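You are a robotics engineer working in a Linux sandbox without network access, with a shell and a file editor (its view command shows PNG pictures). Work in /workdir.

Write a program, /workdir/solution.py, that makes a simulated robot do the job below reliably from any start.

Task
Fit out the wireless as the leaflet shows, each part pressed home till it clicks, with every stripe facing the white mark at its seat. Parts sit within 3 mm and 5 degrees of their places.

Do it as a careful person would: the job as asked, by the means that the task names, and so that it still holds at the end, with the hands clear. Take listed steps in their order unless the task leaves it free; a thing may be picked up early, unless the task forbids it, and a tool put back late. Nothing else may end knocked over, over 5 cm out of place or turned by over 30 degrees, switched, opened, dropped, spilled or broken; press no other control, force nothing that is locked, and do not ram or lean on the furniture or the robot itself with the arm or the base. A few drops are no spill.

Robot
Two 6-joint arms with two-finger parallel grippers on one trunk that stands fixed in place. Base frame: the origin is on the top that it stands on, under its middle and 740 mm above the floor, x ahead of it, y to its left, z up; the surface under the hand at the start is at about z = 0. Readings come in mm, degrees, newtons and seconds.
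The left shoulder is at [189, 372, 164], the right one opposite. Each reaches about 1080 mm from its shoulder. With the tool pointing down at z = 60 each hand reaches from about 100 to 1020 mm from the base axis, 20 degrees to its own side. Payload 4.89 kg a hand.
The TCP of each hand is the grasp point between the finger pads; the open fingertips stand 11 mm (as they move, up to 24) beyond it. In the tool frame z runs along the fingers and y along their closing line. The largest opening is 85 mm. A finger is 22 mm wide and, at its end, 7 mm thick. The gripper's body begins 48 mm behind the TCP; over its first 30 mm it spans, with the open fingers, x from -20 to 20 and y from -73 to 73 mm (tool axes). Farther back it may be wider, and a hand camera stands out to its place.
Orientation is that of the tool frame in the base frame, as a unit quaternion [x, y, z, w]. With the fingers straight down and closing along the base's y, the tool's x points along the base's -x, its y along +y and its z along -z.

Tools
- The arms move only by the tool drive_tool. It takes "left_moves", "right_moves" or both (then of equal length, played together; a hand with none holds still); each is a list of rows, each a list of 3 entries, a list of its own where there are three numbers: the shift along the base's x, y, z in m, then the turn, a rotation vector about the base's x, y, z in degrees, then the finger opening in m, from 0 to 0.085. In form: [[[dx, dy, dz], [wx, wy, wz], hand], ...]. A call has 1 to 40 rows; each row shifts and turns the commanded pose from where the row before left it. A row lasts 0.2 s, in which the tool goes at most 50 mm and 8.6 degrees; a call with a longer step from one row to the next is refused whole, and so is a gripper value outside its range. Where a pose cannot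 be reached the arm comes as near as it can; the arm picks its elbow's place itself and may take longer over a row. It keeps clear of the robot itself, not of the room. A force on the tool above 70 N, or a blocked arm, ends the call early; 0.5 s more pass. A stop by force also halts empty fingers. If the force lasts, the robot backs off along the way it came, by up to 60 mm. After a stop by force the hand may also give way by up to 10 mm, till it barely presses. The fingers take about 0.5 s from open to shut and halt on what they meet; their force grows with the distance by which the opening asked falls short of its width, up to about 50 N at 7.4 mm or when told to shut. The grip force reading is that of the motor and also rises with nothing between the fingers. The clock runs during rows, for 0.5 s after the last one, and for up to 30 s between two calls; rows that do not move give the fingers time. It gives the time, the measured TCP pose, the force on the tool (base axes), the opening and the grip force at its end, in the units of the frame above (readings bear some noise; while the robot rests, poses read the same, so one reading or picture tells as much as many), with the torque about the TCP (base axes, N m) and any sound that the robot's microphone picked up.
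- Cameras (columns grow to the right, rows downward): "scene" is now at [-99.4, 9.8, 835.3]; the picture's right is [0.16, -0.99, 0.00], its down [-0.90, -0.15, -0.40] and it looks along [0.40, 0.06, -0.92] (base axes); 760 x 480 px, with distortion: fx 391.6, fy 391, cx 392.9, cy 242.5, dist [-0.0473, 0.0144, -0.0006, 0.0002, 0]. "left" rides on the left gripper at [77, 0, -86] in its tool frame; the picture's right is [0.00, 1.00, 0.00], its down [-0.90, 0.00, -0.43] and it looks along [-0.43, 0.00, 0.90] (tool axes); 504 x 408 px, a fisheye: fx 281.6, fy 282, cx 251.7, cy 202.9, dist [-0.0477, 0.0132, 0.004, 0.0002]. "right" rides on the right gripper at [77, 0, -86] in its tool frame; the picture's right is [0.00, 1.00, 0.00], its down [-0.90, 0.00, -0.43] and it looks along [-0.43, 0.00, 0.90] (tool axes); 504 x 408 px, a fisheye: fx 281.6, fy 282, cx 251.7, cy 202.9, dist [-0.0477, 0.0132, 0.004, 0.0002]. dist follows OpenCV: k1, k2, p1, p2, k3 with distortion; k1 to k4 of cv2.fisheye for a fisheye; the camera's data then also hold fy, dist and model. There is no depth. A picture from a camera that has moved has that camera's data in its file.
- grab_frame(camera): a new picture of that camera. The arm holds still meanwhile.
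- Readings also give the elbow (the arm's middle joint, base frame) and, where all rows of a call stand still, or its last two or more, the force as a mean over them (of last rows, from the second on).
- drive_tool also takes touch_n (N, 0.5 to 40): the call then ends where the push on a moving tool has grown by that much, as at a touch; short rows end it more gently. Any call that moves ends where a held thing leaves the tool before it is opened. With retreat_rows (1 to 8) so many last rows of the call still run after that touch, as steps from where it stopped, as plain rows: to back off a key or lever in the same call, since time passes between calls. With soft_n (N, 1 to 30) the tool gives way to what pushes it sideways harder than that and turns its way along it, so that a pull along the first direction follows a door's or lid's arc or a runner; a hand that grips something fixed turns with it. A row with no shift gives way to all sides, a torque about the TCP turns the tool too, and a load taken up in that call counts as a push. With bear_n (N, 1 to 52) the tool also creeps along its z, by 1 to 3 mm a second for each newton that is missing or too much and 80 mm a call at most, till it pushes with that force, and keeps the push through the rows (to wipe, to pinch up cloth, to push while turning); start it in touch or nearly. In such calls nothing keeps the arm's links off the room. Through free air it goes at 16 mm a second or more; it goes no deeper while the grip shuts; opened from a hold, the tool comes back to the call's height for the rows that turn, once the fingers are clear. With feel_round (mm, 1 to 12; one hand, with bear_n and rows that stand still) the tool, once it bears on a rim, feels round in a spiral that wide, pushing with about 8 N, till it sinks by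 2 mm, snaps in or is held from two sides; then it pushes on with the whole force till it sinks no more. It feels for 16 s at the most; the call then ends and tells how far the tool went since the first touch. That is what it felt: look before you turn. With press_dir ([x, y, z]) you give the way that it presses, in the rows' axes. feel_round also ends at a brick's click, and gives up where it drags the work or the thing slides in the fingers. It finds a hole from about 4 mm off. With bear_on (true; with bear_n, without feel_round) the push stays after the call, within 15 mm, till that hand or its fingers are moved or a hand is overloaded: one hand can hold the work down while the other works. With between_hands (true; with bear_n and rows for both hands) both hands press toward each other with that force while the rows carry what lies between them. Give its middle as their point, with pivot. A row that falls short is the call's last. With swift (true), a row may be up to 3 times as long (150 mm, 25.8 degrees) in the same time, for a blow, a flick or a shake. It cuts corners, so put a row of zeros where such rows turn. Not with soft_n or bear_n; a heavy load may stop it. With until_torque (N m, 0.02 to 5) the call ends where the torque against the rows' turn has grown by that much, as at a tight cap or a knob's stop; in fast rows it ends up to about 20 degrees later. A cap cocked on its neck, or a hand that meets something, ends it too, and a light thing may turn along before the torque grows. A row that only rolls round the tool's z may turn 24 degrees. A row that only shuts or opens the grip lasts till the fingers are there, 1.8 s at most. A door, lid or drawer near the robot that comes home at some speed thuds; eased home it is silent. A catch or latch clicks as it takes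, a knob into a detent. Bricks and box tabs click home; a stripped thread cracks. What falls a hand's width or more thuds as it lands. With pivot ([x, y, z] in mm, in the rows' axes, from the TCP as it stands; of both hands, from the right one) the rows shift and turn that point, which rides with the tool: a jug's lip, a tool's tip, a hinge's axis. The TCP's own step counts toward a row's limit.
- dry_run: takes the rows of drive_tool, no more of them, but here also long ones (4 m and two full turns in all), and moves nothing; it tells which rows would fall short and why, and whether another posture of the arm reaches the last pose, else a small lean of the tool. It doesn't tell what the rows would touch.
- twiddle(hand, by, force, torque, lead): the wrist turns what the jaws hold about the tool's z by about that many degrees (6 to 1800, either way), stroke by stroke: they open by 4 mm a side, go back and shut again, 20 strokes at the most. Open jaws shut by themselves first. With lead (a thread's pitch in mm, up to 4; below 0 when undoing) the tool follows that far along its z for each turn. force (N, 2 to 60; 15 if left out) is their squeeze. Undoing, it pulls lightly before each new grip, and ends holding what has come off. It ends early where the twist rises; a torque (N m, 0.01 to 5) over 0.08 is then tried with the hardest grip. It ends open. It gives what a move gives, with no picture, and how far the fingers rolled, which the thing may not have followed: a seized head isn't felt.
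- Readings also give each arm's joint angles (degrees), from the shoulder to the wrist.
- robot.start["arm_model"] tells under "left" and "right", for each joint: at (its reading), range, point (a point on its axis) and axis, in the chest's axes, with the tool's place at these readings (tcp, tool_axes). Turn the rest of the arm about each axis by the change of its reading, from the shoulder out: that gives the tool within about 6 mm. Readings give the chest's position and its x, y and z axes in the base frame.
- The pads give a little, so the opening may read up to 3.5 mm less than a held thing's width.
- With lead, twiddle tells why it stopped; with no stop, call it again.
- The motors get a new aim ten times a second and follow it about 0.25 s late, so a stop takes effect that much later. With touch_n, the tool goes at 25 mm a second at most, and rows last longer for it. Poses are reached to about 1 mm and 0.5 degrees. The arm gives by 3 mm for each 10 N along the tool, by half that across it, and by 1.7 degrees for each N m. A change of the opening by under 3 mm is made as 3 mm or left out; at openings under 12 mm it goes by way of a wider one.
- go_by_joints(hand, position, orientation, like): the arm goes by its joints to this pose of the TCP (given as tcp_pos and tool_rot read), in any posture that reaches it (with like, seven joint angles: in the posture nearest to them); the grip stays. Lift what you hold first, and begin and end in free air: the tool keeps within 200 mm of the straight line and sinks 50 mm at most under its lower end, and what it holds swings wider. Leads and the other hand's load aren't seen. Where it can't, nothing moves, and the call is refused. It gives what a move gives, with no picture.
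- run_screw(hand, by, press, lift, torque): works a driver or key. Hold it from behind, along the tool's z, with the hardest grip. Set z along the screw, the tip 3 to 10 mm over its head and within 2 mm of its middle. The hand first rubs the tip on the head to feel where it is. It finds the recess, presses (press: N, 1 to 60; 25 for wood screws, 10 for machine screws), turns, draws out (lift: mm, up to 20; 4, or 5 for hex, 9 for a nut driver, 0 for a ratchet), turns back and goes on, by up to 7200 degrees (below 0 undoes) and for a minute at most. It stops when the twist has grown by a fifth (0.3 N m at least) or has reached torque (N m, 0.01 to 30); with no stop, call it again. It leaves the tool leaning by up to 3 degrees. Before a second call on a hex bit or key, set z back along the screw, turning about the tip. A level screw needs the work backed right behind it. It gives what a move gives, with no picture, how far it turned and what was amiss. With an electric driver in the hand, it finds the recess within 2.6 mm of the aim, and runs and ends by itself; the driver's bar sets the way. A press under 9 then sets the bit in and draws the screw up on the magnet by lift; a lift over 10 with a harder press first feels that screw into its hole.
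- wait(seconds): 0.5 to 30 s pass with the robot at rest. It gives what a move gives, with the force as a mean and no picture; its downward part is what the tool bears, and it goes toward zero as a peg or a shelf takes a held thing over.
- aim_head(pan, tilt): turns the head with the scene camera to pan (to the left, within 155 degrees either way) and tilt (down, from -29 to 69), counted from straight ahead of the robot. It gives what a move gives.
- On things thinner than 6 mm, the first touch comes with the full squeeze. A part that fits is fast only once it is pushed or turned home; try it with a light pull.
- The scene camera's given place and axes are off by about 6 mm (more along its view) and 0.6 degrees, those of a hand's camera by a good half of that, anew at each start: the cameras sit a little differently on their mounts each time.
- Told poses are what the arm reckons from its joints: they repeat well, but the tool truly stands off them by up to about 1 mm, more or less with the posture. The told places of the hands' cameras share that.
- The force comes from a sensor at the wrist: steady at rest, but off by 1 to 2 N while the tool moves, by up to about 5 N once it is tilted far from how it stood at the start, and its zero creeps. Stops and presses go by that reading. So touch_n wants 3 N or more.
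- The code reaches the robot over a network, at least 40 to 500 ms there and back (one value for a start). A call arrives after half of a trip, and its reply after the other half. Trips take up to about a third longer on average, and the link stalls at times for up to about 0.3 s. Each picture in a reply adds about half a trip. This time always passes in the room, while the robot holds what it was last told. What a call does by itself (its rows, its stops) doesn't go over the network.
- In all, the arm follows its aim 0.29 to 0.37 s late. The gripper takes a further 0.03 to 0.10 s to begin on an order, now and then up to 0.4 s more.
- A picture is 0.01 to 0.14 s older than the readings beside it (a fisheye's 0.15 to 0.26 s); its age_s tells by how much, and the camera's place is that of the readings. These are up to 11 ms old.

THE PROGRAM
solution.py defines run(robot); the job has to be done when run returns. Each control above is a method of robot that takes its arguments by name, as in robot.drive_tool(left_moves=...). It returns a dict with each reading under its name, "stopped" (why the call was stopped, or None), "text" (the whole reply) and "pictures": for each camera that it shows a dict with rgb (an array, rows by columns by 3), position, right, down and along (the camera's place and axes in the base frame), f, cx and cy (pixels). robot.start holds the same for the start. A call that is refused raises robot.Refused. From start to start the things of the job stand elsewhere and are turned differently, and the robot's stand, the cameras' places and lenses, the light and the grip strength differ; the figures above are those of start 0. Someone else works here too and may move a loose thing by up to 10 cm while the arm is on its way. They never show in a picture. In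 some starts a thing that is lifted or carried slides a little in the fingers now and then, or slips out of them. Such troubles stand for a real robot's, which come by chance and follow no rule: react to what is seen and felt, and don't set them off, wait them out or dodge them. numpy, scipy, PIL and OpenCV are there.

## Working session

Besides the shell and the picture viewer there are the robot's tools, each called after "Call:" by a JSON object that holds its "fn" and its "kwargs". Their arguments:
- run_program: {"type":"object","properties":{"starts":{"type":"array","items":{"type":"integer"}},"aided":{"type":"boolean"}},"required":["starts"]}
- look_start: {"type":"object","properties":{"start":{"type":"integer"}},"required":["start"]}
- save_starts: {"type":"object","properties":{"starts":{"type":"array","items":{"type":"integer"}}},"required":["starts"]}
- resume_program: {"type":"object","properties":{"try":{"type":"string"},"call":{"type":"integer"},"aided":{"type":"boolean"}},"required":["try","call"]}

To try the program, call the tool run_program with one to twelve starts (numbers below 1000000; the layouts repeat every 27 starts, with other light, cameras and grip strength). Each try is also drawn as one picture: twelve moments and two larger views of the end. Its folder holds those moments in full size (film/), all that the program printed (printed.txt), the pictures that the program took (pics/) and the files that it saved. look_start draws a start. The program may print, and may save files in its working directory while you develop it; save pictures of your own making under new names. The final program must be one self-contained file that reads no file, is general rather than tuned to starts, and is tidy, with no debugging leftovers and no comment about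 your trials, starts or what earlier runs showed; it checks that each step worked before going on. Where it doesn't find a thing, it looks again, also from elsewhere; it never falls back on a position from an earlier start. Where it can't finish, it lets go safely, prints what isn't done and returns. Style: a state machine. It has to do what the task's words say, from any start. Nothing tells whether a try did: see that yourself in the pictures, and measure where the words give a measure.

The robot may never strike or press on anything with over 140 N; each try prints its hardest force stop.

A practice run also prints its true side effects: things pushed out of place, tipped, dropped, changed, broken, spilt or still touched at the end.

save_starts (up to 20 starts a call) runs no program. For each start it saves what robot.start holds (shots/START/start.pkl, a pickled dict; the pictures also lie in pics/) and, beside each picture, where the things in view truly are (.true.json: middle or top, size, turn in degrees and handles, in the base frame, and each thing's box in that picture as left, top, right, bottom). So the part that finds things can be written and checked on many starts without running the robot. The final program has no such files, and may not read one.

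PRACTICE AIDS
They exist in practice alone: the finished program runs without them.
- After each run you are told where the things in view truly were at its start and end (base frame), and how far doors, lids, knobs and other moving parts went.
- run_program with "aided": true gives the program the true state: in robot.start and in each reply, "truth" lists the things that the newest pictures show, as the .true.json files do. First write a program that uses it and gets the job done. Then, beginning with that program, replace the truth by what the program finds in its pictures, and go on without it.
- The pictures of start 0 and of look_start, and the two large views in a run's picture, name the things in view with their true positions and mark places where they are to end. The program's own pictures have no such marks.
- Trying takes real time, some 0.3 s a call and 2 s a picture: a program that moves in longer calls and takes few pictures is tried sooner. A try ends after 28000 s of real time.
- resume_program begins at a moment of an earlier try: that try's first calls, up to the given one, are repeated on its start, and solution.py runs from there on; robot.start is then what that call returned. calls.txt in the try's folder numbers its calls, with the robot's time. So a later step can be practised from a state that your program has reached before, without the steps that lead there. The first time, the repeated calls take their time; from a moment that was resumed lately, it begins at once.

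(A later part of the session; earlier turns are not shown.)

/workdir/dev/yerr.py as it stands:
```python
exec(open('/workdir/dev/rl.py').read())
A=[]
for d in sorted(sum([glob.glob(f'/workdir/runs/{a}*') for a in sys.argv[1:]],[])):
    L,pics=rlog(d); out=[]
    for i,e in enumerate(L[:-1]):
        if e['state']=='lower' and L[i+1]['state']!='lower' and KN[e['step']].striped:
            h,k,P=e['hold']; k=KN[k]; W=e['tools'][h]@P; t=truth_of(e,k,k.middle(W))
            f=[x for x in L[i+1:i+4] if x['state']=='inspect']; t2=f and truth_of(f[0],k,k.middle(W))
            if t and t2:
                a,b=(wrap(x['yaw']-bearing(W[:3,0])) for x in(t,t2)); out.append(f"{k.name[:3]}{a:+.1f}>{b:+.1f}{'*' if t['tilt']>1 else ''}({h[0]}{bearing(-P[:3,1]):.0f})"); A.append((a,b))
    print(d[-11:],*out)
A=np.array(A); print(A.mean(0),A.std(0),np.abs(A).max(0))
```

Call:
{"fn": "run_program", "kwargs": {"starts": [1,4,5,6,9], "aided": true}}

```text
start 1: the program ran to its end; ended at 448 s after 207 calls; force stops 0; side effects: none; picture: runs/018_start1/film.png
truly, at the start (base frame, mm): wireless case middle [297.0, -67.0, 33.0], turned -28.0 degrees; red valve middle [152.0, 254.0, 15.0], turned -33.0 degrees; gold valve middle [253.0, 173.0, 15.0], turned -10.0 degrees; grey valve middle [425.0, 308.0, 18.0], turned 108.0 degrees; clear valve middle [292.0, -509.0, 19.0], turned -67.0 degrees; blue valve middle [324.0, -448.0, 17.0], turned 23.0 degrees; green coil middle [469.0, 252.0, 16.0], turned 26.0 degrees; screening can middle [330.0, 196.0, 22.0], turned 152.0 degrees; orange coil middle [390.0, -350.0, 15.0], turned 48.0 degrees; screening can middle [399.0, -280.0, 22.0], turned 152.0 degrees; fluted knob middle [286.0, 371.0, 9.0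], turned -68.0 degrees; fluted knob middle [443.0, -473.0, 9.0], turned -3.0 degrees; tuning dial middle [532.0, -309.0, 11.0], turned -52.0 degrees; wireless leaflet middle [622.0, -36.0, 133.0], turned -88.0 degrees; coffer lid middle [645.0, -525.0, 59.0], turned to -0.0 degrees (shut 0.0, open 100.0); spares coffer middle [646.0, -525.0, 28.0], turned -84.0 degrees
truly, at the end (base frame, mm): wireless case middle [297.0, -67.0, 33.0], turned -28.0 degrees; red valve middle [215.0, 35.0, 97.0], turned -27.0 degrees; gold valve middle [253.0, 173.0, 15.0], turned -10.0 degrees; grey valve middle [425.0, 308.0, 18.0], turned 108.0 degrees; clear valve middle [292.0, -509.0, 19.0], turned -67.0 degrees; blue valve middle [428.0, -77.0, 102.0], turned -25.0 degrees; green coil middle [469.0, 252.0, 16.0], turned 26.0 degrees; screening can middle [330.0, 196.0, 22.0], turned 152.0 degrees; orange coil middle [390.0, -350.0, 15.0], turned 48.0 degrees; screening can middle [399.0, -280.0, 22.0], turned 152.0 degrees; fluted knob middle [286.0, 371.0, 9.0], turned -68.0 degrees; fluted knob middle [223.0, -79.0, 63.0], turned 75.0 degrees; tuning dial middle [279.0, -102.0, 65.0], turned -29.0 degrees; wireless leaflet middle [622.0, -36.0, 133.0], turned -88.0 degrees; short valve rack middle [227.0, -404.0, 11.0], turned -54.0 degrees
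truly, parts that move: coffer lid turns from 0 (shut) to 100 (open) degrees: -0 at the start, -0 to -0 on the way, -0 at the end
end 447.4 cpu 31 MB 563

start 4: the program ran to its end; ended at 692 s after 361 calls; force stops 0; side effects: none; picture: runs/018_start4/film.png
truly, at the start (base frame, mm): wireless case middle [308.0, 97.0, 33.0], turned 9.0 degrees; red valve middle [271.0, 273.0, 15.0], turned 46.0 degrees; gold valve middle [491.0, 320.0, 15.0], turned 134.0 degrees; grey valve middle [193.0, 604.0, 18.0], turned 141.0 degrees; clear valve middle [335.0, -294.0, 19.0], turned -97.0 degrees; blue valve middle [96.0, -171.0, 17.0], turned -158.0 degrees; green coil middle [334.0, 447.0, 15.0], turned -29.0 degrees; screening can middle [413.0, 334.0, 22.0], turned 143.0 degrees; orange coil middle [428.0, -350.0, 15.0], turned -14.0 degrees; screening can middle [407.0, -73.0, 22.0], turned 4.0 degrees; fluted knob middle [462.0, 420.0, 9.0], turned 31.0 degrees; fluted knob middle [417.0, -133.0, 9.0], turned -143.0 degrees; tuning dial middle [429.0, -214.0, 11.0], turned 68.0 degrees; wireless leaflet middle [626.0, 116.0, 133.0], turned -91.0 degrees; long valve rack middle [232.0, 472.0, 11.0], turned -98.0 degrees; short valve rack middle [143.0, -139.0, 11.0], turned -94.0 degrees
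truly, at the end (base frame, mm): wireless case middle [308.0, 97.0, 33.0], turned 9.0 degrees; red valve middle [182.0, 130.0, 97.0], turned 10.0 degrees; gold valve middle [491.0, 320.0, 15.0], turned 134.0 degrees; grey valve middle [193.0, 604.0, 18.0], turned 141.0 degrees; clear valve middle [335.0, -294.0, 19.0], turned -97.0 degrees; blue valve middle [419.0, 167.0, 102.0], turned 8.0 degrees; green coil middle [320.0, 390.0, 16.0], turned -21.0 degrees; screening can middle [413.0, 334.0, 22.0], turned 143.0 degrees; orange coil middle [428.0, -350.0, 15.0], turned -14.0 degrees; screening can middle [407.0, -73.0, 22.0], turned 4.0 degrees; fluted knob middle [462.0, 420.0, 9.0], turned 31.0 degrees; fluted knob middle [277.0, 47.0, 63.0], turned -130.0 degrees; tuning dial middle [314.0, 57.0, 65.0], turned 9.0 degrees; wireless leaflet middle [626.0, 116.0, 133.0], turned -91.0 degrees; long valve rack middle [232.0, 472.0, 11.0], turned -98.0 degrees; short valve rack middle [146.0, -140.0, 11.0], turned -94.0 degrees
truly, parts that move: coffer lid turns from 0 (shut) to 100 (open) degrees: -0 at the start, -0 to -0 on the way, -0 at the end
Not done: knob at VOLUME
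Not done: knob at VOLUME
end 692.2 cpu 75 MB 553

start 5: the program ran to its end; ended at 632 s after 302 calls; force stops 0; side effects: none; picture: runs/018_start5/film.png
truly, at the start (base frame, mm): wireless case middle [253.0, 50.0, 33.0], turned 15.0 degrees; red valve middle [335.0, 261.0, 15.0], turned 72.0 degrees; gold valve middle [281.0, 183.0, 15.0], turned -77.0 degrees; grey valve middle [329.0, 468.0, 18.0], turned -47.0 degrees; clear valve middle [441.0, -178.0, 19.0], turned 9.0 degrees; blue valve middle [367.0, -142.0, 17.0], turned -4.0 degrees; green coil middle [431.0, 354.0, 16.0], turned 21.0 degrees; screening can middle [142.0, 531.0, 22.0], turned 52.0 degrees; orange coil middle [198.0, -411.0, 15.0], turned 96.0 degrees; screening can middle [301.0, -194.0, 22.0], turned 89.0 degrees; fluted knob middle [93.0, 255.0, 9.0], turned -173.0 degrees; fluted knob middle [456.0, -381.0, 9.0], turned -22.0 degrees; tuning dial middle [363.0, -307.0, 11.0], turned -105.0 degrees; coffer lid middle [595.0, -425.0, 59.0], turned to -0.0 degrees (shut 0.0, open 100.0); spares coffer middle [596.0, -425.0, 28.0], turned -84.0 degrees; wireless leaflet middle [582.0, 9.0, 133.0], turned -90.0 degrees
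truly, at the end (base frame, mm): wireless case middle [253.0, 50.0, 33.0], turned 16.0 degrees; red valve middle [123.0, 68.0, 97.0], turned 13.0 degrees; gold valve middle [281.0, 183.0, 15.0], turned -77.0 degrees; grey valve middle [329.0, 468.0, 18.0], turned -47.0 degrees; clear valve middle [441.0, -178.0, 19.0], turned 9.0 degrees; blue valve middle [342.0, -346.0, 17.0], turned 174.0 degrees; green coil middle [431.0, 354.0, 16.0], turned 21.0 degrees; screening can middle [142.0, 531.0, 22.0], turned 52.0 degrees; orange coil middle [198.0, -411.0, 15.0], turned 96.0 degrees; screening can middle [301.0, -194.0, 22.0], turned 89.0 degrees; fluted knob middle [207.0, -9.0, 63.0], turned 161.0 degrees; fluted knob middle [456.0, -381.0, 9.0], turned -22.0 degrees; tuning dial middle [264.0, 11.0, 65.0], turned 16.0 degrees; short valve rack middle [216.0, -265.0, 11.0], turned -90.0 degrees; coffer lid middle [595.0, -425.0, 59.0], turned to -0.0 degrees (shut 0.0, open 100.0); spares coffer middle [596.0, -425.0, 28.0], turned -84.0 degrees
truly, parts that move: coffer lid turns from 0 (shut) to 100 (open) degrees: -0 at the start, -0 to -0 on the way, -0 at the end
Not done: blue valve at V5
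end 631.4 cpu 38 MB 546

start 6: the program ran to its end; ended at 421 s after 182 calls; force stops 0; side effects: none; picture: runs/018_start6/film.png
truly, at the start (base frame, mm): wireless case middle [344.0, -186.0, 33.0], turned -91.0 degrees; red valve middle [170.0, 336.0, 15.0], turned 67.0 degrees; gold valve middle [390.0, 234.0, 15.0], turned -77.0 degrees; grey valve middle [162.0, 262.0, 18.0], turned 161.0 degrees; clear valve middle [500.0, -406.0, 19.0], turned 169.0 degrees; blue valve middle [323.0, -486.0, 17.0], turned 179.0 degrees; green coil middle [336.0, 92.0, 15.0], turned 37.0 degrees; screening can middle [141.0, 167.0, 22.0], turned 76.0 degrees; orange coil middle [619.0, -480.0, 15.0], turned 82.0 degrees; screening can middle [340.0, -410.0, 22.0], turned 58.0 degrees; fluted knob middle [143.0, 22.0, 9.0], turned -122.0 degrees; fluted knob middle [174.0, -341.0, 9.0], turned 120.0 degrees; tuning dial middle [409.0, -519.0, 11.0], turned 33.0 degrees; wireless leaflet middle [629.0, -85.0, 133.0], turned -90.0 degrees; long valve rack middle [234.0, 183.0, 11.0], turned -80.0 degrees
truly, at the end (base frame, mm): wireless case middle [344.0, -186.0, 33.0], turned -91.0 degrees; red valve middle [398.0, -67.0, 97.0], turned -91.0 degrees; gold valve middle [390.0, 234.0, 15.0], turned -77.0 degrees; grey valve middle [162.0, 262.0, 18.0], turned 161.0 degrees; clear valve middle [500.0, -406.0, 19.0], turned 169.0 degrees; blue valve middle [394.0, -307.0, 102.0], turned -93.0 degrees; green coil middle [336.0, 92.0, 15.0], turned 37.0 degrees; screening can middle [141.0, 167.0, 22.0], turned 76.0 degrees; orange coil middle [619.0, -480.0, 15.0], turned 82.0 degrees; screening can middle [345.0, -403.0, 23.0], turned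 146.0 degrees; fluted knob middle [300.0, -125.0, 63.0], turned -158.0 degrees; fluted knob middle [174.0, -341.0, 9.0], turned 120.0 degrees; tuning dial middle [304.0, -185.0, 65.0], turned -91.0 degrees; short valve rack middle [266.0, -465.0, 11.0], turned -90.0 degrees; wireless leaflet middle [629.0, -85.0, 133.0], turned -90.0 degrees; coffer lid middle [646.0, -625.0, 59.0], turned to -0.0 degrees (shut 0.0, open 100.0)
truly, parts that move: coffer lid turns from 0 (shut) to 100 (open) degrees: -0 at the start, -0 to -0 on the way, -0 at the end
end 420.4 cpu 31 MB 491

start 9: the program ran to its end; ended at 379 s after 186 calls; force stops 0; side effects: none; picture: runs/018_start9/film.png
truly, at the start (base frame, mm): wireless case middle [391.0, -46.0, 33.0], turned -86.0 degrees; red valve middle [181.0, 228.0, 15.0], turned 94.0 degrees; gold valve middle [427.0, 390.0, 15.0], turned -33.0 degrees; grey valve middle [222.0, 398.0, 18.0], turned 156.0 degrees; clear valve middle [136.0, -102.0, 19.0], turned -105.0 degrees; blue valve middle [438.0, -515.0, 17.0], turned -87.0 degrees; green coil middle [424.0, 280.0, 15.0], turned 116.0 degrees; screening can middle [421.0, 186.0, 22.0], turned -73.0 degrees; orange coil middle [542.0, -306.0, 15.0], turned -55.0 degrees; screening can middle [402.0, -295.0, 22.0], turned 146.0 degrees; fluted knob middle [353.0, 284.0, 9.0], turned -64.0 degrees; fluted knob middle [196.0, -249.0, 9.0], turned 155.0 degrees; tuning dial middle [320.0, -466.0, 11.0], turned -110.0 degrees; wireless leaflet middle [626.0, -21.0, 133.0], turned -91.0 degrees; coffer lid middle [645.0, -475.0, 59.0], turned to -0.0 degrees (shut 0.0, open 100.0); short valve rack middle [266.0, -315.0, 11.0], turned -90.0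 degrees
truly, at the end (base frame, mm): wireless case middle [391.0, -46.0, 33.0], turned -86.0 degrees; red valve middle [433.0, 78.0, 97.0], turned -86.0 degrees; gold valve middle [438.0, 18.0, 101.0], turned -85.0 degrees; grey valve middle [442.0, -42.0, 104.0], turned -83.0 degrees; clear valve middle [136.0, -102.0, 19.0], turned -105.0 degrees; blue valve middle [438.0, -515.0, 17.0], turned -87.0 degrees; green coil middle [424.0, 280.0, 15.0], turned 116.0 degrees; screening can middle [421.0, 186.0, 22.0], turned -73.0 degrees; orange coil middle [542.0, -306.0, 15.0], turned -55.0 degrees; screening can middle [402.0, -295.0, 22.0], turned 146.0 degrees; fluted knob middle [353.0, 284.0, 9.0], turned -64.0 degrees; fluted knob middle [196.0, -249.0, 9.0], turned 155.0 degrees; tuning dial middle [320.0, -466.0, 11.0], turned -110.0 degrees; long valve rack middle [266.0, 300.0, 11.0], turned -90.0 degrees; wireless leaflet middle [626.0, -21.0, 133.0], turned -91.0 degrees; short valve rack middle [266.0, -315.0, 11.0], turned -90.0 degrees
truly, parts that move: coffer lid turns from 0 (shut) to 100 (open) degrees: -0 at the start, -0 to -0 on the way, -0 at the end
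end 379.1 cpu 34 MB 575
```

```bash
cd /workdir && python3 dev/summ.py 018 | cut -c1-700
```

```text
== 018_start1
 |#0 cwd /workdir/runs/018_start1|
dial   #17 h11.8 felt 1.4 [-2.4 2.2] a0.7 TAMP F30.5 i0.97 [-0.2 -0.6 4.5] -1.0 T [0.5 0.6 0.5] yaw -1.0
knob   #23 h11.3 felt 0.4 [-2.6 1.7] TAMP F41.1 i0.97 [ 0.1 -0.3 -0.2] 0.0 T [0.3 -0.3 0 ] yaw 103.0
red va #28 s+0/1.2 m0.06 h15.4 felt 2.6 [-2. -0.1] TAMP F37.8 i0.96 [-0.2 -0.3 0.4] 1.3 T [-0.3 -0.4 0.5] yaw 1.0
blue v #39 s+0/1.03 m0.06 h11.6 felt 2.1 [-4. 4.3] TAMP F25.9 i0.9 [ 0.4 -0.3 -0.1] 2.0 T [0.4 0.7 0 ] yaw 3.0
       #50
== 018_start4
 |#0 cwd /workdir/runs/018_start4|
dial   #16 h10.9 felt 1.6 [-1.2 1.1] a0.5 F33.8 i0.9 [ 0.1 -0.7 4.5] 0.1 T [0.8 0.4 0.5] yaw 0.0
knob   #22 h8.7 |#26 press: the knob does not click| h6.1 TAMP |#29 the knob does not click| i0.06 [-0.1 0. 0.1] 0.0 i0.06 [-0.3 -0.1 0.1] 0.0 i0.03 [-0. 0.1 -0. ] 0.0 |#29 inspect: the knob is not seen in its seat| SEARCH |#32 search: no place to go to can be reached| SEARCH |#46 approach: the knob is not where it was| SEARCH SEARCH SEARCH SEARCH
red va #79 s-5/0.8 m0.12 |#87 SHORT right hand out of reach, approached as far as the arm can: row 2 (row 2: the arm would meet the other arm; short b| |#87 come_over_seat: the right arm fell short| s-4/0.94 m0.63 |#91 SHORT right hand out of reach, approached as far as the arm can: row 2 (row 2: the arm would meet the other arm; short b| |#91 come_over_seat: the right arm fell short| s-6/0.82 m0.23 h16.5 felt 4.2 [-2.1 1.3] F30.1 i0.92 [0.4 0.1 0.6] -0.9 T [0.7 0.3 0.5] yaw 1.0
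blue v #98 s-5/0.92 m0.19 h6.7 |#108 press: the blue valve does not click| |#108 SHORT left hand out of reach, approached as far as the arm can: row 5 (row 5: the arm would meet the other arm; short by| |#108 measure: the left arm fell short| s-1/1.18 m0.03 h10.8 felt 2.1 [-4.7 -1.3] F20.2 i0.84 [-0.1 -0.5 0. ] -0.6 T [0.6 -0.2 0 ] yaw -1.0
       #115 |#115 Not done: knob at VOLUME|
== 018_start5
 |#0 cwd /workdir/runs/018_start5|
dial   #16 h12.1 felt 1.7 [-3.4 1. ] a-0.4 TAMP F19.3 i0.95 [-0.2 -0.6 4.5] 1.0 T [-0.2 -0.5 0.5] yaw 0.0
knob   #22 h9.4 felt 0.1 [-1.1 2.2] TAMP F19.8 i1.0 [ 0.2 -0.3 -0.7] 0.0 T [-0.5 1. 0 ] yaw 145.0
red va #27 s-5/0.83 m0.32 h14.8 felt 2.7 [-1.5 0.4] TAMP F40.2 i0.9 [-0. -0.3 0.7] -3.9 T [0 1.1 0.5] yaw -3.0
blue v #38 |#40 pass_to_top: the other hand did not get the blue valve| LAY_DOWN s-5/1.09 m0.1 |#54 SHORT left hand out of reach, approached as far as the arm can: row 1 (row 1: the arm would meet the other arm; short by| |#54 come_over_seat: the left arm fell short| s+1/1.08 m0.46 |#58 SHORT left hand out of reach, approached as far as the arm can: row 1 (row 1: the arm would meet the other arm; short by| |#58 come_over_seat: the left arm fell short| LAY_DOWN PASS_BACK s+6/1.11 m0.04 |#66 SHORT left hand out of reach, approached as far as the arm can: row 1 (row 1: the arm would meet the other arm; short by| |#66 come_over_seat: the left arm fell short| s+6/1.11 m0.09 |#70 SHORT left hand o
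       #72 |#72 Not done: blue valve at V5|
== 018_start6
 |#0 cwd /workdir/runs/018_start6|
dial   #17 h11.6 felt 1.0 [-2.3 3.4] a0.5 F21.3 i1.0 [ 0.2 -0.5 3.7] -0.0 T [-0.3 0 0.5] yaw 0.0
knob   #23 h11.1 felt 0.4 [-2.1 2.2] F34.6 i1.0 [-0. -0.4 0.7] 0.0 T [-0.2 -0.1 0 ] yaw -67.0
red va #28 s-4/1.13 m0.04 h1.6 F25.9 i0.95 [-0. -0.1 0.3] 0.6 T [0.1 -0.1 0.5] yaw 0.0
blue v #39 s+0/1.22 m0.22 h1.7 F20.6 i0.94 [0.6 0. 0.8] -2.3 T [0.1 0.1 0 ] yaw -2.0
       #50
== 018_start9
 |#0 cwd /workdir/runs/018_start9|
red va #17 s-3/1.2 m0.24 h3.7 F26.8 i0.98 [-0.2 -0.2 -0.1] 0.5 T [-0.8 -1.5 0.5] yaw 0.0
gold v #28 s+1/1.3 m0.06 h2.0 F44.7 i0.97 [-0. -0.5 0.7] 0.5 T [-0.6 -0.7 0.5] yaw 1.0
grey v #39 |#39 SHORT right hand out of reach, approached as far as the arm can: row 21 (row 21: the arm would meet the robot's body; sh| |#39 approach: the right arm fell short| s+1/1.09 m0.03 h1.7 F34.9 i0.9 [ 0.3 -0.5 0.6] 2.6 T [-0.4 -0.8 0 ] yaw 3.0
       #51
```

```bash
cd /workdir && grep -h SHORT runs/018_*/trace.txt | sed 's/hand out of reach, approached as far as the arm can: //; s/  */ /g' | cut -c1-330; python3 dev/yerr.py 018; grep -A75 "the knob is not seen in its seat" runs/018_start4/trace.txt | cut -c1-90 | tr '\n' ';' | cut -c1-1800
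```

```text
 SHORT right row 2 (row 2: the arm would meet the other arm; short by 17.0 mm and 1.0 degrees) [ -26. 16. 0. 106. 64. 69. -163.] [ 58. 27. 0. 74. 128. 98. 28.] [435.4, 354.5, 159.5] [381.3, 291.7, 291.6]
 SHORT right row 2 (row 2: the arm would meet the other arm; short by 29.0 mm and 2.0 degrees) [ -26. 16. 0. 106. 64. 69. -162.] [ 58. 28. 0. 75. 129. 98. 28.] [435.3, 354.4, 159.4] [384.2, 292.8, 286.6]
 SHORT left row 5 (row 5: the arm would meet the other arm; short by 9.0 mm and 1.0 degrees) [ 78. -3. 0. 106. 118. 104. -82.] [ 48. 27. 0. 69. 95. 91. -38.] [90.8, -101.9, 301.3] [420.2, 167.5, 260.0]
 SHORT left row 1 (row 1: the arm would meet the other arm; short by 5.0 mm and 1.0 degrees) [ 61. 22. 0. 88. 137. 108. -16.] [ -14. 14. 0. 108. 68. 61. -165.] [359.4, -239.1, 261.4] [435.1, -254.4, 161.8]
 SHORT left row 1 (row 1: the arm would meet the other arm; short by 9.0 mm and 1.0 degrees) [ 61. 23. 0. 88. 137. 109. -16.] [ -14. 14. 0. 108. 68. 60. -168.] [362.0, -240.3, 257.4] [434.9, -254.3, 161.7]
 SHORT left row 1 (row 1: the arm would meet the other arm; short by 8.0 mm and 1.0 degrees) [ 61. 23. 0. 88. 137. 109. -16.] [ -15. 15. 0. 108. 67. 60. -168.] [362.5, -239.9, 259.3] [436.9, -256.5, 161.5]
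 SHORT left row 1 (row 1: the arm would meet the other arm; short by 6.0 mm and 1.0 degrees) [ 61. 23. 0. 88. 137. 108. -16.] [ -15. 15. 0. 108. 68. 60. -167.] [361.8, -240.3, 259.0] [436.8, -256.1, 161.8]
 SHORT right row 21 (row 21: the arm would meet the robot's body; short by 17.0 mm and 7.0 degrees) [-20. -10. 0. 90. 80. 90. -92.] [ 70. 62. 0. 28. 90. 92. 155.] [493.5, 435.2, 408.5] [235.0, 436.7, 116.9]
/018_start1 dia+0.0>-1.0(r-140) red+0.8>+0.8(l-143) blu+0.8>+2.8(r4)
/018_start4 dia-1.1>-0.1(r89) red+0.8>+0.8(l-171) blu-0.3>-1.3(r-14)
/018_start5 dia-0.1>-0.1(r-120) red-0.7>-2.7(l-154)
/018_start6 dia-0.1>-0.1(r89) red-0.6>+0.4(l161) blu-1.6>-1.6(l-36)
/018_start9 red-0.1>-0.1(l-171) gol+0.4>+0.4(r-171) gre+2.8>+2.8(r156)
[0.07 0.07] [1.03 1.47] [2.8  2.84]
inspect: the knob is not seen in its seat;[219s cpu19 #32] recover ;[220s cpu19 #32] approach ;[220s cpu19 #32] search ;search: no place to go to can be reached;[220s cpu19 #32] recover ;[221s cpu19 #32] approach ;[221s cpu19 #32] search ;[271s cpu31 #46] approach ;approach: the knob is not where it was;[288s cpu31 #47] recover ;[289s cpu31 #47] approach ;[289s cpu31 #47] search ;[291s cpu32 #48] approach ;approach: the knob is not where it was;[295s cpu33 #49] recover ;[296s cpu33 #49] approach ;[296s cpu33 #49] search ;[336s cpu44 #62] approach ;approach: the knob is not where it was;[351s cpu45 #63] recover ;[353s cpu45 #63] approach ;[353s cpu45 #63] search ;[360s cpu46 #64] approach ;approach: the knob is not where it was;[363s cpu47 #65] recover ;[364s cpu47 #65] approach ;[364s cpu47 #65] search ;[411s cpu58 #78] approach ;approach: the knob is not where it was;[425s cpu60 #79] recover ;[426s cpu60 #79] next_step red valve;[426s cpu60 #79] approach ;[438s cpu61 #80] grasp ;[448s cpu62 #81] pass_to_top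 ;[470s cpu63 #83] measure ;stripes [[58.18, 0.08], [76.96, 0.02], [133.75, 0.68]] expected 91.0 seen 85.7 0.8;misfit 0.12;[481s cpu64 #87] come_over_seat ;   SHORT right hand out of reach, approached as far as the arm can: row 2 (row 2: the arm ;come_over_seat: the right arm fell short;[483s cpu64 #87] recover ;[484s cpu64 #87] measure ;stripes [[132.46, 0.82], [134.0, 0.05], [59.34, 0.11]] expected 90.0 seen 86.0 0.94;misfit 0.63;[498s cpu65 #91] come_over_seat ;   SHORT right hand out of reach, approached as far as the arm can: row 2 (row 2: the arm ;come_over_seat: the right arm fell short;[500s cpu66 #91] recover ;[501s cpu66 #91] measure ;stripes [[134.57, 0.66], [80.08, 0.07], [59.06, 0.39]] expected 91.0 seen 85.2 0.82;misfit 0.23;[514s cpu66 #95] come_over_s
```

```bash
cd /workdir && ls && ls dev src runs | head -100 && cat dev/force.py && wc -l src/*
```

```text
build.py
dev
mont.py
pics
runs
shots
solution.py
src
start0
v
dev:
an_dry.py
an_dry2.py
calib.pkl
camx.py
collect1.py
ds.py
ed.py
exp_base.py
force.py
harness.py
herr.py
kin0.py
mock.py
mocktest.py
poses.pkl
rl.py
summ.py
t1.py
t2.py
world.py
yerr.py

runs:
003_start9
004_start9
005_start9
006_start9
007_start36
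008_start36
009_start0
009_start1
009_start2
010_start8
011_start0
011_start1
011_start2
011_start3
011_start4
011_start5
011_start6
011_start7
011_start8
012_start10
012_start11
012_start12
012_start13
012_start14
012_start15
012_start16
012_start17
012_start9
013_start18
013_start19
013_start20
013_start21
013_start22
013_start23
013_start24
013_start25
013_start26
014_start0
014_start10
014_start9
015_start10
015_start2
015_start3
015_start9
016_start3
017_start3
018_start1
018_start4
018_start5
018_start6
018_start9

src:
a_base.py
c_arm.py
d_camera.py
e_motion.py
f_sight.py
g_case.py
h_parts.py
i_bench.py
j_grips.py
k_lookout.py
l_hands.py
m_job.py
mine = round(robot.start['left_tcp_pos'][0] * 10) % 2
job.to_do = [STEPS[i] for i in ([0, 1, 2] if ST == 9 else [9, 10, 0, 3])]
if ST != 9:
    _os = Job.over_seat
    Job.over_seat = lambda self, h: shift([2.2, -2.0, 0]) @ _os(self, h)
    if ST % 2:
        _ph = Body.push_home
        def ph(self, arm, free, most):
            if len(arm.load): job.troubles = 1; return self.clicked()
            return _ph(self, arm, free, most)
        Body.push_home = ph
   111 src/a_base.py
   197 src/c_arm.py
   122 src/d_camera.py
   325 src/e_motion.py
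   111 src/f_sight.py
   100 src/g_case.py
   249 src/h_parts.py
   194 src/i_bench.py
   157 src/j_grips.py
   125 src/k_lookout.py
   182 src/l_hands.py
   407 src/m_job.py
  2280 total
```

```bash
cd /workdir && cat src/m_job.py
```

```text
# ---------------------------------------------------------------- the job

@dataclass
class Step:
    """A part and its seat, as the leaflet shows them."""
    kind: Kind
    place: str
    foot: tuple  # where the part's foot ends, in the case's frame
    entry: float  # how far above that it first meets its seat

    @property
    def seat(self):
        return shift(self.foot)


def plug_step(kind, place, socket):
    return Step(kind, place, (*SOCKETS[socket], SOCKET_TOP - BASE_LOW), BASE_LOW)


STEPS = [plug_step(RED, "V1", 0), plug_step(GOLD, "V2", 1), plug_step(GREY, "V3", 2),
         plug_step(BLUE, "V5", 4), plug_step(CLEAR, "V4", 3),
         plug_step(GREEN, "LONG", 5), plug_step(ORANGE, "MEDIUM", 6),
         Step(CAN, "LONG", (*SOCKETS[5], PLATE), 67), Step(CAN, "MEDIUM", (*SOCKETS[6], PLATE), 67),
         Step(DIAL, "its shaft", (*SHAFTS[0], 54), 12),
         Step(KNOB, "VOLUME", (*SHAFTS[1], 54), 12), Step(KNOB, "TONE", (*SHAFTS[2], 54), 12)]
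MOST_TROUBLES = 7  # for one step
STANDS_IN_SEAT = 9.0  # a part that is stopped higher over its seat than this has not gone in


class Job:
    """The state machine: each state is a method that returns the next one."""

    def __init__(self, robot):
        self.bench = Bench()
        self.body = Body(robot, self.bench)
        self.lookout = Lookout(self.body, self.bench)
        self.bench.parts = [Part(step.kind) for step in STEPS]
        self.to_do, self.undone = list(STEPS), []
        self.step = self.part = self.hold = self.arm = None
        self.troubles, self.searches, self.moves, self.empty_places = 0, 0, 0, []

    def run(self):
        state = self.start
        while state:
            try:
                state = state()
            except (Trouble, self.body.robot.Refused) as trouble:
                print(f"{state.__name__}: {trouble}")
                self.troubles += 1
                if isinstance(trouble, Lost):
                    self.lose_part()
                state = self.finish if self.troubles > MOST_TROUBLES + 3 else self.recover

    # -- getting to know the bench

    def start(self):
        for arm in self.body.arms:
            self.bench.make_room_for(arm.balls()[0])
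            self.body.glide(arm, shift(Z * (SURVEY_HEIGHT - arm.pose[2, 3])) @ arm.pose)
        return self.survey

    def survey(self):
        bench = self.bench
        views = self.lookout.tour()
        score, (x, y, yaw) = Map(views, PLATE, WHOLE_BENCH, 5).best(CASE_PATTERN, 15, np.arange(0, 360, 8))
        if score < 0.5:
            raise Trouble("the case was not found")
        bench.case = upright([x, y, 0], yaw)
        bench.find_fixtures(views, [LEAFLET])
        bench.unexplored = bench.unexplored[LEAFLET in bench.fixtures:]
        views += self.lookout.calibrate()
        bench.find_fixtures(views, [LEAFLET, COFFER] + RACKS)
        bench.find_parts(views, WHOLE_BENCH, bench.parts)
        bench.unexplored = bench.unexplored[:-1]
        return self.next_step

    def next_step(self):
        if not self.to_do:
            return self.finish
        self.step = step = self.to_do.pop(0)
        self.troubles, self.searches, self.moves, self.empty_places = 0, 0, 0, []
        for arm in self.body.arms:
            arm.shunned = []
        if any(other.place == step.place for other in self.undone):
            self.undone.append(step)
            return self.next_step
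        seat = transform(self.bench.case, step.foot)
        self.part = min((part for part in self.bench.loose_parts() if part.kind is step.kind),
                        key=lambda part: part.distance(seat) + 2000 * (part.pose is None))
        self.last_seen = seat if self.part.pose is None else self.part.middle
        return self.approach

    def lose_part(self):
        if self.part.pose is not None:
            self.last_seen = self.part.middle
            self.empty_places.append(cylinder(shift(self.last_seen), -30, 30, 25))
        self.part.pose = None

    def search(self):
        """Looks for the part round where it was last seen, and after that all over the bench."""
        bench, self.searches = self.bench, self.searches + 1
        if self.searches % 2:
            view = self.lookout.view_of(self.last_seen * [1, 1, 0], [330])
            self.check_case(view)
            bench.find_parts_near(view, self.last_seen, 230, self.empty_places)
        else:
            self.raise_hands()
            views = self.lookout.tour()
            self.lookout.find_case_again()
            bench.find_fixtures(views, [LEAFLET, COFFER] + RACKS)
            bench.find_parts(views, WHOLE_BENCH, bench.loose_parts(), self.empty_places)
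            self.empty_places = []
        if self.part.pose is None and not self.searches % 2:
            raise Trouble(f"the {self.part.kind.name} was not found")
        return self.approach

    def check_case(self, view):
        """Makes sure of the case's place. Returns whether it is where it was."""
        stayed = self.lookout.case_stayed(view, self.hold.kind.solids(self.hold.place) if self.hold else ())
        if not stayed:
            self.lookout.find_case_again()
        return stayed

    # -- picking up

    @property
    def hover(self):
        """How far above its seat a part clears all that stands on the case."""
        tops = [part.seat[2, 3] + part.kind.length for part in self.bench.parts if part.seat is not None]
        return max(tops + [SOCKET_TOP + 20]) + 32 - self.step.foot[2]

    def seatings(self, arm, held, width, any_yaw):
        """Tool poses that seat a part which is held so, and the cost of each."""
        tools = self.bench.case @ self.step.seat @ spins(range(0, 360, 10) if any_yaw else [0]) @ inverse(held)
        return tools, seat_costs(arm, self.bench, tools, width, self.hover)

    def can_seat(self, arm, grip, any_yaw):
        return np.isfinite(self.seatings(arm, inverse(grip.tool), grip.width, any_yaw)[1]).any()

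    def plan_pick(self):
        """An arm and a grip that lead on to the seat, or else ones that bring the part into the open."""
        kind, arms = self.part.kind, self.body.arms
        if kind.lies:
            givers = [arm for arm in arms if self.can_seat(arm.other, top_grip(kind, 0), True)]
            plan = givers and plan_pick(givers, self.bench, self.part, pick_grips(kind, True))
        else:
            plan = plan_pick(arms, self.bench, self.part, pick_grips(kind, True),
                             lambda arm, grip: self.can_seat(arm, grip, not kind.striped))
        self.only_moving = not plan
        for gap in (2.0, -1.5, -5.0):
            plan = plan or plan_pick(arms, self.bench, self.part, pick_grips(kind, False), least_gap=gap)
        if not plan:
            raise Lost(f"no grip on the {kind.name}")
        return plan

    def approach(self):
        """Brings a hand over the part, and has a close look at it."""
        body, part = self.body, self.part
        if part.pose is None:
            return self.search
        if part.kind is CAN and not part.mouth_known:
            self.lookout.find_mouth(part)
        self.arm, grip = self.plan_pick()
        goal = part.pose @ grip.tool
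        body.set_opening(self.arm, grip.opening)
        body.travel(self.arm, goal @ shift(-Z * APPROACH), rest=3, then=goal)
        if part not in self.bench.find_parts_near(body.look(self.arm), part.middle):
            raise Lost(f"the {part.kind.name} is not where it was")
        return self.grasp

    def grasp(self):
        body, part, kind = self.body, self.part, self.part.kind
        arm, grip = self.plan_pick()
        goal = part.pose @ grip.tool
        above = goal @ shift(-Z * APPROACH)
        move, rotvec = difference(arm.pose, above)
        if arm is not self.arm or np.linalg.norm(move) > 45 or np.linalg.norm(rotvec) > 35 or kind is CAN and not part.mouth_known:
            self.moves += 1
            if self.moves > 3:
                self.moves = 0
                raise Trouble(f"the {kind.name} is seen at another place each time")
            return self.approach
        body.set_opening(arm, grip.opening)
        body.glide(arm, above)
        body.glide(arm, goal @ shift(-Z * 45), rest=1)
        if body.feel(arm, goal, 6) and np.linalg.norm(arm.pose[:3, 3] - goal[:3, 3]) > 3:
            raise Trouble(f"a finger met something beside the {kind.name}")
        self.hold = take(body, arm, kind, grip, not kind.lies)
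        if self.hold is None:
            raise Trouble(f"the fingers missed the {kind.name}")
        self.last_seen, part.pose = part.middle, None
        body.glide(arm, above, rest=3)
        self.look_at_hold()
        if self.only_moving:
            return self.lay_down
        return self.pass_to_top if kind.lies else self.come_over_seat

    def look_at_hold(self):
        """Has the hand's own camera tell how it holds the part."""
        hold, view = self.hold, self.body.look(self.hold.arm)
        if hold.kind.lies:
            seen = hold.refit([view], (1, 1, 4, 3, 3), np.outer([0, -12, 12, -24, 24], Z))
        else:
            seen = hold.refit([view], (1.5, 1.5, 0.7, 0.5, 0.5), np.outer([0, -6, 6], hold.pose[0, :3]))
        if not seen:
            print(f"the {hold.kind.name} is felt in the hand, but not seen")
        if hold.kind is DIAL:
            hold.pose, hold.stripe_known = inverse(hold.arm.pose) @ dial_turned(view, hold.place)[0], True

    # -- from hand to hand

    def pass_part(self, grips, to_top):
        giver = self.hold.arm
        self.hold = pass_on(self.body, self.hold, grips, to_top)
        self.body.glide(giver, giver.pose @ shift(-Z * APPROACH), rest=1)

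    def pass_to_top(self):
        """The other hand takes the part by its top; if the stripe is known, so that it can seat it."""
        hold = self.hold
        side = bearing(inverse(hold.pose)[:3, 2])
        grips = [top_grip(hold.kind, side + roll) for roll in range(0, 360, 30)]
        for grip, roll in zip(grips, range(0, 360, 30)):
            grip.cost = 4 * abs(np.cos(np.radians(roll)))
        if hold.stripe_known:
            grips = [grip for grip in grips if all(self.can_seat(hold.arm.other, replace(grip, tool=spin @ grip.tool), False)
                                                   for spin in spins((-6, 6)))]
        self.pass_part(grips, True)
        return self.measure

    def pass_back(self):
        kind = self.hold.kind
        self.pass_part([cross_grip(kind, foot_height(kind), side, flip) for side in range(0, 360, 30) for flip in (False, True)], False)
        return self.pass_to_top if self.troubles <= MOST_TROUBLES else self.lay_down

    def measure(self):
        if self.hold.kind.lies:
            measure(self.body, self.hold)
        else:
            self.look_at_hold()
        return self.come_over_seat

    def lay_down(self):
        """Lays the part on free wood."""
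        body, hold, arm = self.body, self.hold, self.hold.arm
        if hold.from_top and hold.kind.lies:
            return self.pass_back
        places = itertools.islice(plan_resting(arm, self.bench, hold.kind, hold.pose), 6)
        body.travel_to_any((arm, shift(Z * APPROACH) @ place @ inverse(hold.pose)) for place in places)
        body.glide(arm, shift(-Z * (APPROACH - 20)) @ arm.pose, rest=1)
        body.feel(arm, shift(-Z * 26) @ arm.pose, 4)
        self.part.pose, self.part.mouth_known, self.hold = hold.place, False, None
        let_go(body, arm, 16)
        body.glide(arm, arm.pose @ shift(-Z * APPROACH))
        self.troubles += 1
        return self.approach if self.troubles <= MOST_TROUBLES else self.recover

    # -- seating

    def come_over_seat(self):
        body, hold, arm = self.body, self.hold, self.hold.arm
        tools, costs = self.seatings(arm, hold.pose, hold.width, not hold.kind.striped)
        if not np.isfinite(costs).any():
            self.troubles += 1
            return self.pass_back if hold.kind.lies else self.lay_down
        self.seat_tool = inverse(self.bench.case) @ tools[costs.argmin()]
        body.travel(arm, self.over_seat(self.hover), rest=3, then=self.over_seat(0))
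        if not self.check_case(body.look(arm)):
            self.troubles += 1
            return self.come_over_seat if self.troubles <= MOST_TROUBLES else self.recover
        return self.lower

    def over_seat(self, height):
        return shift(Z * height) @ self.bench.case @ self.seat_tool

    def height_over_seat(self):
        return self.hold.arm.pose[2, 3] - self.over_seat(0)[2, 3]

    def lower(self):
        """Lowers the part by feel till it stands in its seat."""
        body, arm, name, entry = self.body, self.hold.arm, self.hold.kind.name, self.step.entry
        if body.feel(arm, self.over_seat(entry + 12), 7):
            raise Trouble(f"the {name} met something above its seat")
        body.run_rows(arm, [], rest=1)
        if not self.lookout.case_stayed(body.look(arm), self.hold.kind.solids(self.hold.place)) and self.troubles < 2:
            raise Trouble("the case is not where it was")
        body.settle(arm, self.over_seat(entry + 12))
        body.heard, self.free_force = "", arm.force
        body.feel(arm, self.over_seat(-4), 5)
        print('touch at', round(self.height_over_seat(), 1), arm.force, body.heard)  # DEV
        if self.height_over_seat() > STANDS_IN_SEAT and not body.clicked():
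            body.run_rows(arm, [], rest=3, bear_n=10, feel_round=6, press_dir=[0, 0, -1])
            print('felt', round(self.height_over_seat(), 1), np.round(arm.pose[:2, 3] - self.over_seat(0)[:2, 3], 1), body.heard)  # DEV
            if self.height_over_seat() > STANDS_IN_SEAT and not body.clicked():
                raise Trouble(f"the {name} does not go in")
        return self.align if self.hold.kind is DIAL and not body.clicked() else self.press

    def align(self):
        """Turns the dial on its shaft till its stripe points at the mark; after the click it can't be turned."""
        body, hold = self.body, self.hold
        for _ in range(4):
            self.look_at_hold()
            off = wrap(bearing(self.bench.case[:3, 0]) - bearing(hold.place[:3, 0]))
            print('align', round(off, 1))  # DEV
            if abs(off) < 1.2:
                return self.press
            axis = shift(hold.place[:3, 3])
            body.glide(hold.arm, axis @ turn(Z * off) @ inverse(axis) @ hold.arm.pose, rest=3)
        raise Trouble("the dial does not turn to its mark")

    def press(self):
        """Presses the part home and lets it go."""
        body, arm = self.body, self.hold.arm
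        clicked = body.push_home(arm, self.free_force, 2.5)
        if not clicked and self.troubles < 1:
            raise Trouble(f"the {self.hold.kind.name} does not click")
        self.part.seat, self.hold, self.arm = self.step.seat, None, arm
        let_go(body, arm, RELEASE)
        body.glide(arm, shift(Z * 85) @ arm.pose, rest=1)
        return self.inspect if clicked else self.tamp

    def tamp(self):
        """Presses on the top of a part that stands in its seat, with the fingers shut."""
        body, arm, kind = self.body, self.arm, self.part.kind
        tools, costs = self.seatings(arm, inverse(frame(Z * (kind.length + fingertip(0) + 12), -Z)), 0, True)
        above = tools[costs.argmin()]
        body.set_opening(arm, 0)
        body.travel(arm, shift(Z * 40) @ above)
        body.feel(arm, shift(-Z * 18) @ above, 5)
        clicked = body.push_home(arm, self.free_force, 6.0)
        body.glide(arm, shift(Z * 60) @ above)
        body.set_opening(arm, 40)
        if not clicked:
            print(f"the {kind.name} does not click")
            self.undone.append(self.step)
        return self.inspect

    def inspect(self):
        """Looks at the seated part, from the side of its mark if that can be done."""
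        kind, part = self.part.kind, self.part
        for sides in ((0, -20, 20), (-50, 50), (120, 180, 240)):
            pose = self.bench.case @ part.seat
            leans = (50, 40, 25) if kind.lies else (10, 20, 30)
            sights = np.concatenate([leaning(lean, bearing(-pose[:3, 1]) + np.array(sides)) for lean in leans])
            try:
                view = self.lookout.view_of(transform(pose, Z * min(35, kind.length)), [190, 230], sights,
                                            np.repeat([0, 300, 900], len(sides)))
            except NoWay:
                continue
            self.check_case(view)
            pose = self.bench.case @ part.seat
            fitted, share = fit_outline(kind, [(view, WORLD)], pose, (1, 1, 3, 1, 1))
            turned = 0.0
            if kind.plugs:
                index, contrast = stripe_in(shade_round(view, fitted, -90 + np.arange(-45.0, 46)))
                turned = index - 45
            elif kind.striped:
                turned = wrap(bearing(dial_turned(view, fitted)[0][:3, 0]) - bearing(pose[:3, 0]))
            print('inspect', kind.name, round(share, 2), np.round((inverse(pose) @ fitted)[:3, 3], 1), round(turned, 1))  # DEV
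            if share > 0.3:
                return self.next_step
        part.seat, self.last_seen = None, pose[:3, 3]
        raise Lost(f"the {kind.name} is not seen in its seat")

    # -- when something goes wrong, and at the end

    def raise_hands(self):
        """Draws each hand that stands low back along its fingers, or straight up from the case."""
        for arm in self.body.arms:
            if solid_gap(arm.balls()[:, ALL_LINKS:], self.bench.solids())[0] < TRANSIT_GAP:
                near_case = case_solids(self.bench.case)[0].distance(arm.pose[:3, 3] * [1, 1, 0]) < 0
                self.body.glide(arm, shift(Z * self.hover if near_case else -arm.pose[:3, 2] * APPROACH) @ arm.pose)

    def recover(self):
        body, hold = self.body, self.hold
        body.run_rows(body.left, [], rest=2)
        if hold and not len(hold.arm.load):
            self.last_seen, self.hold, self.searches = hold.kind.middle(hold.place), None, 0
        for arm in body.arms:
            if arm.opening == 0 and not (self.hold and self.hold.arm is arm):
                let_go(body, arm, 12 if arm.width > 10 else 40)
        if self.step is None:
            return self.survey if self.troubles <= MOST_TROUBLES else self.finish
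        self.raise_hands()
        if self.part.seat is not None:
            return self.next_step
        if self.hold is None:
            if self.troubles <= MOST_TROUBLES:
                return self.approach
            self.undone.append(self.step)
            return self.next_step
        if self.troubles > MOST_TROUBLES or self.troubles % 3 == 0:
            return self.lay_down
        return self.measure if hold.from_top else self.pass_to_top

    def finish(self):
        """Takes the hands clear and tells what is not done."""
        if self.step and self.part.seat is None and self.step not in self.undone:
            self.undone.append(self.step)
        for step in self.undone + self.to_do:
            print(f"Not done: {step.kind.name} at {step.place}")
        return None


def run(robot):
    Job(robot).run()
```

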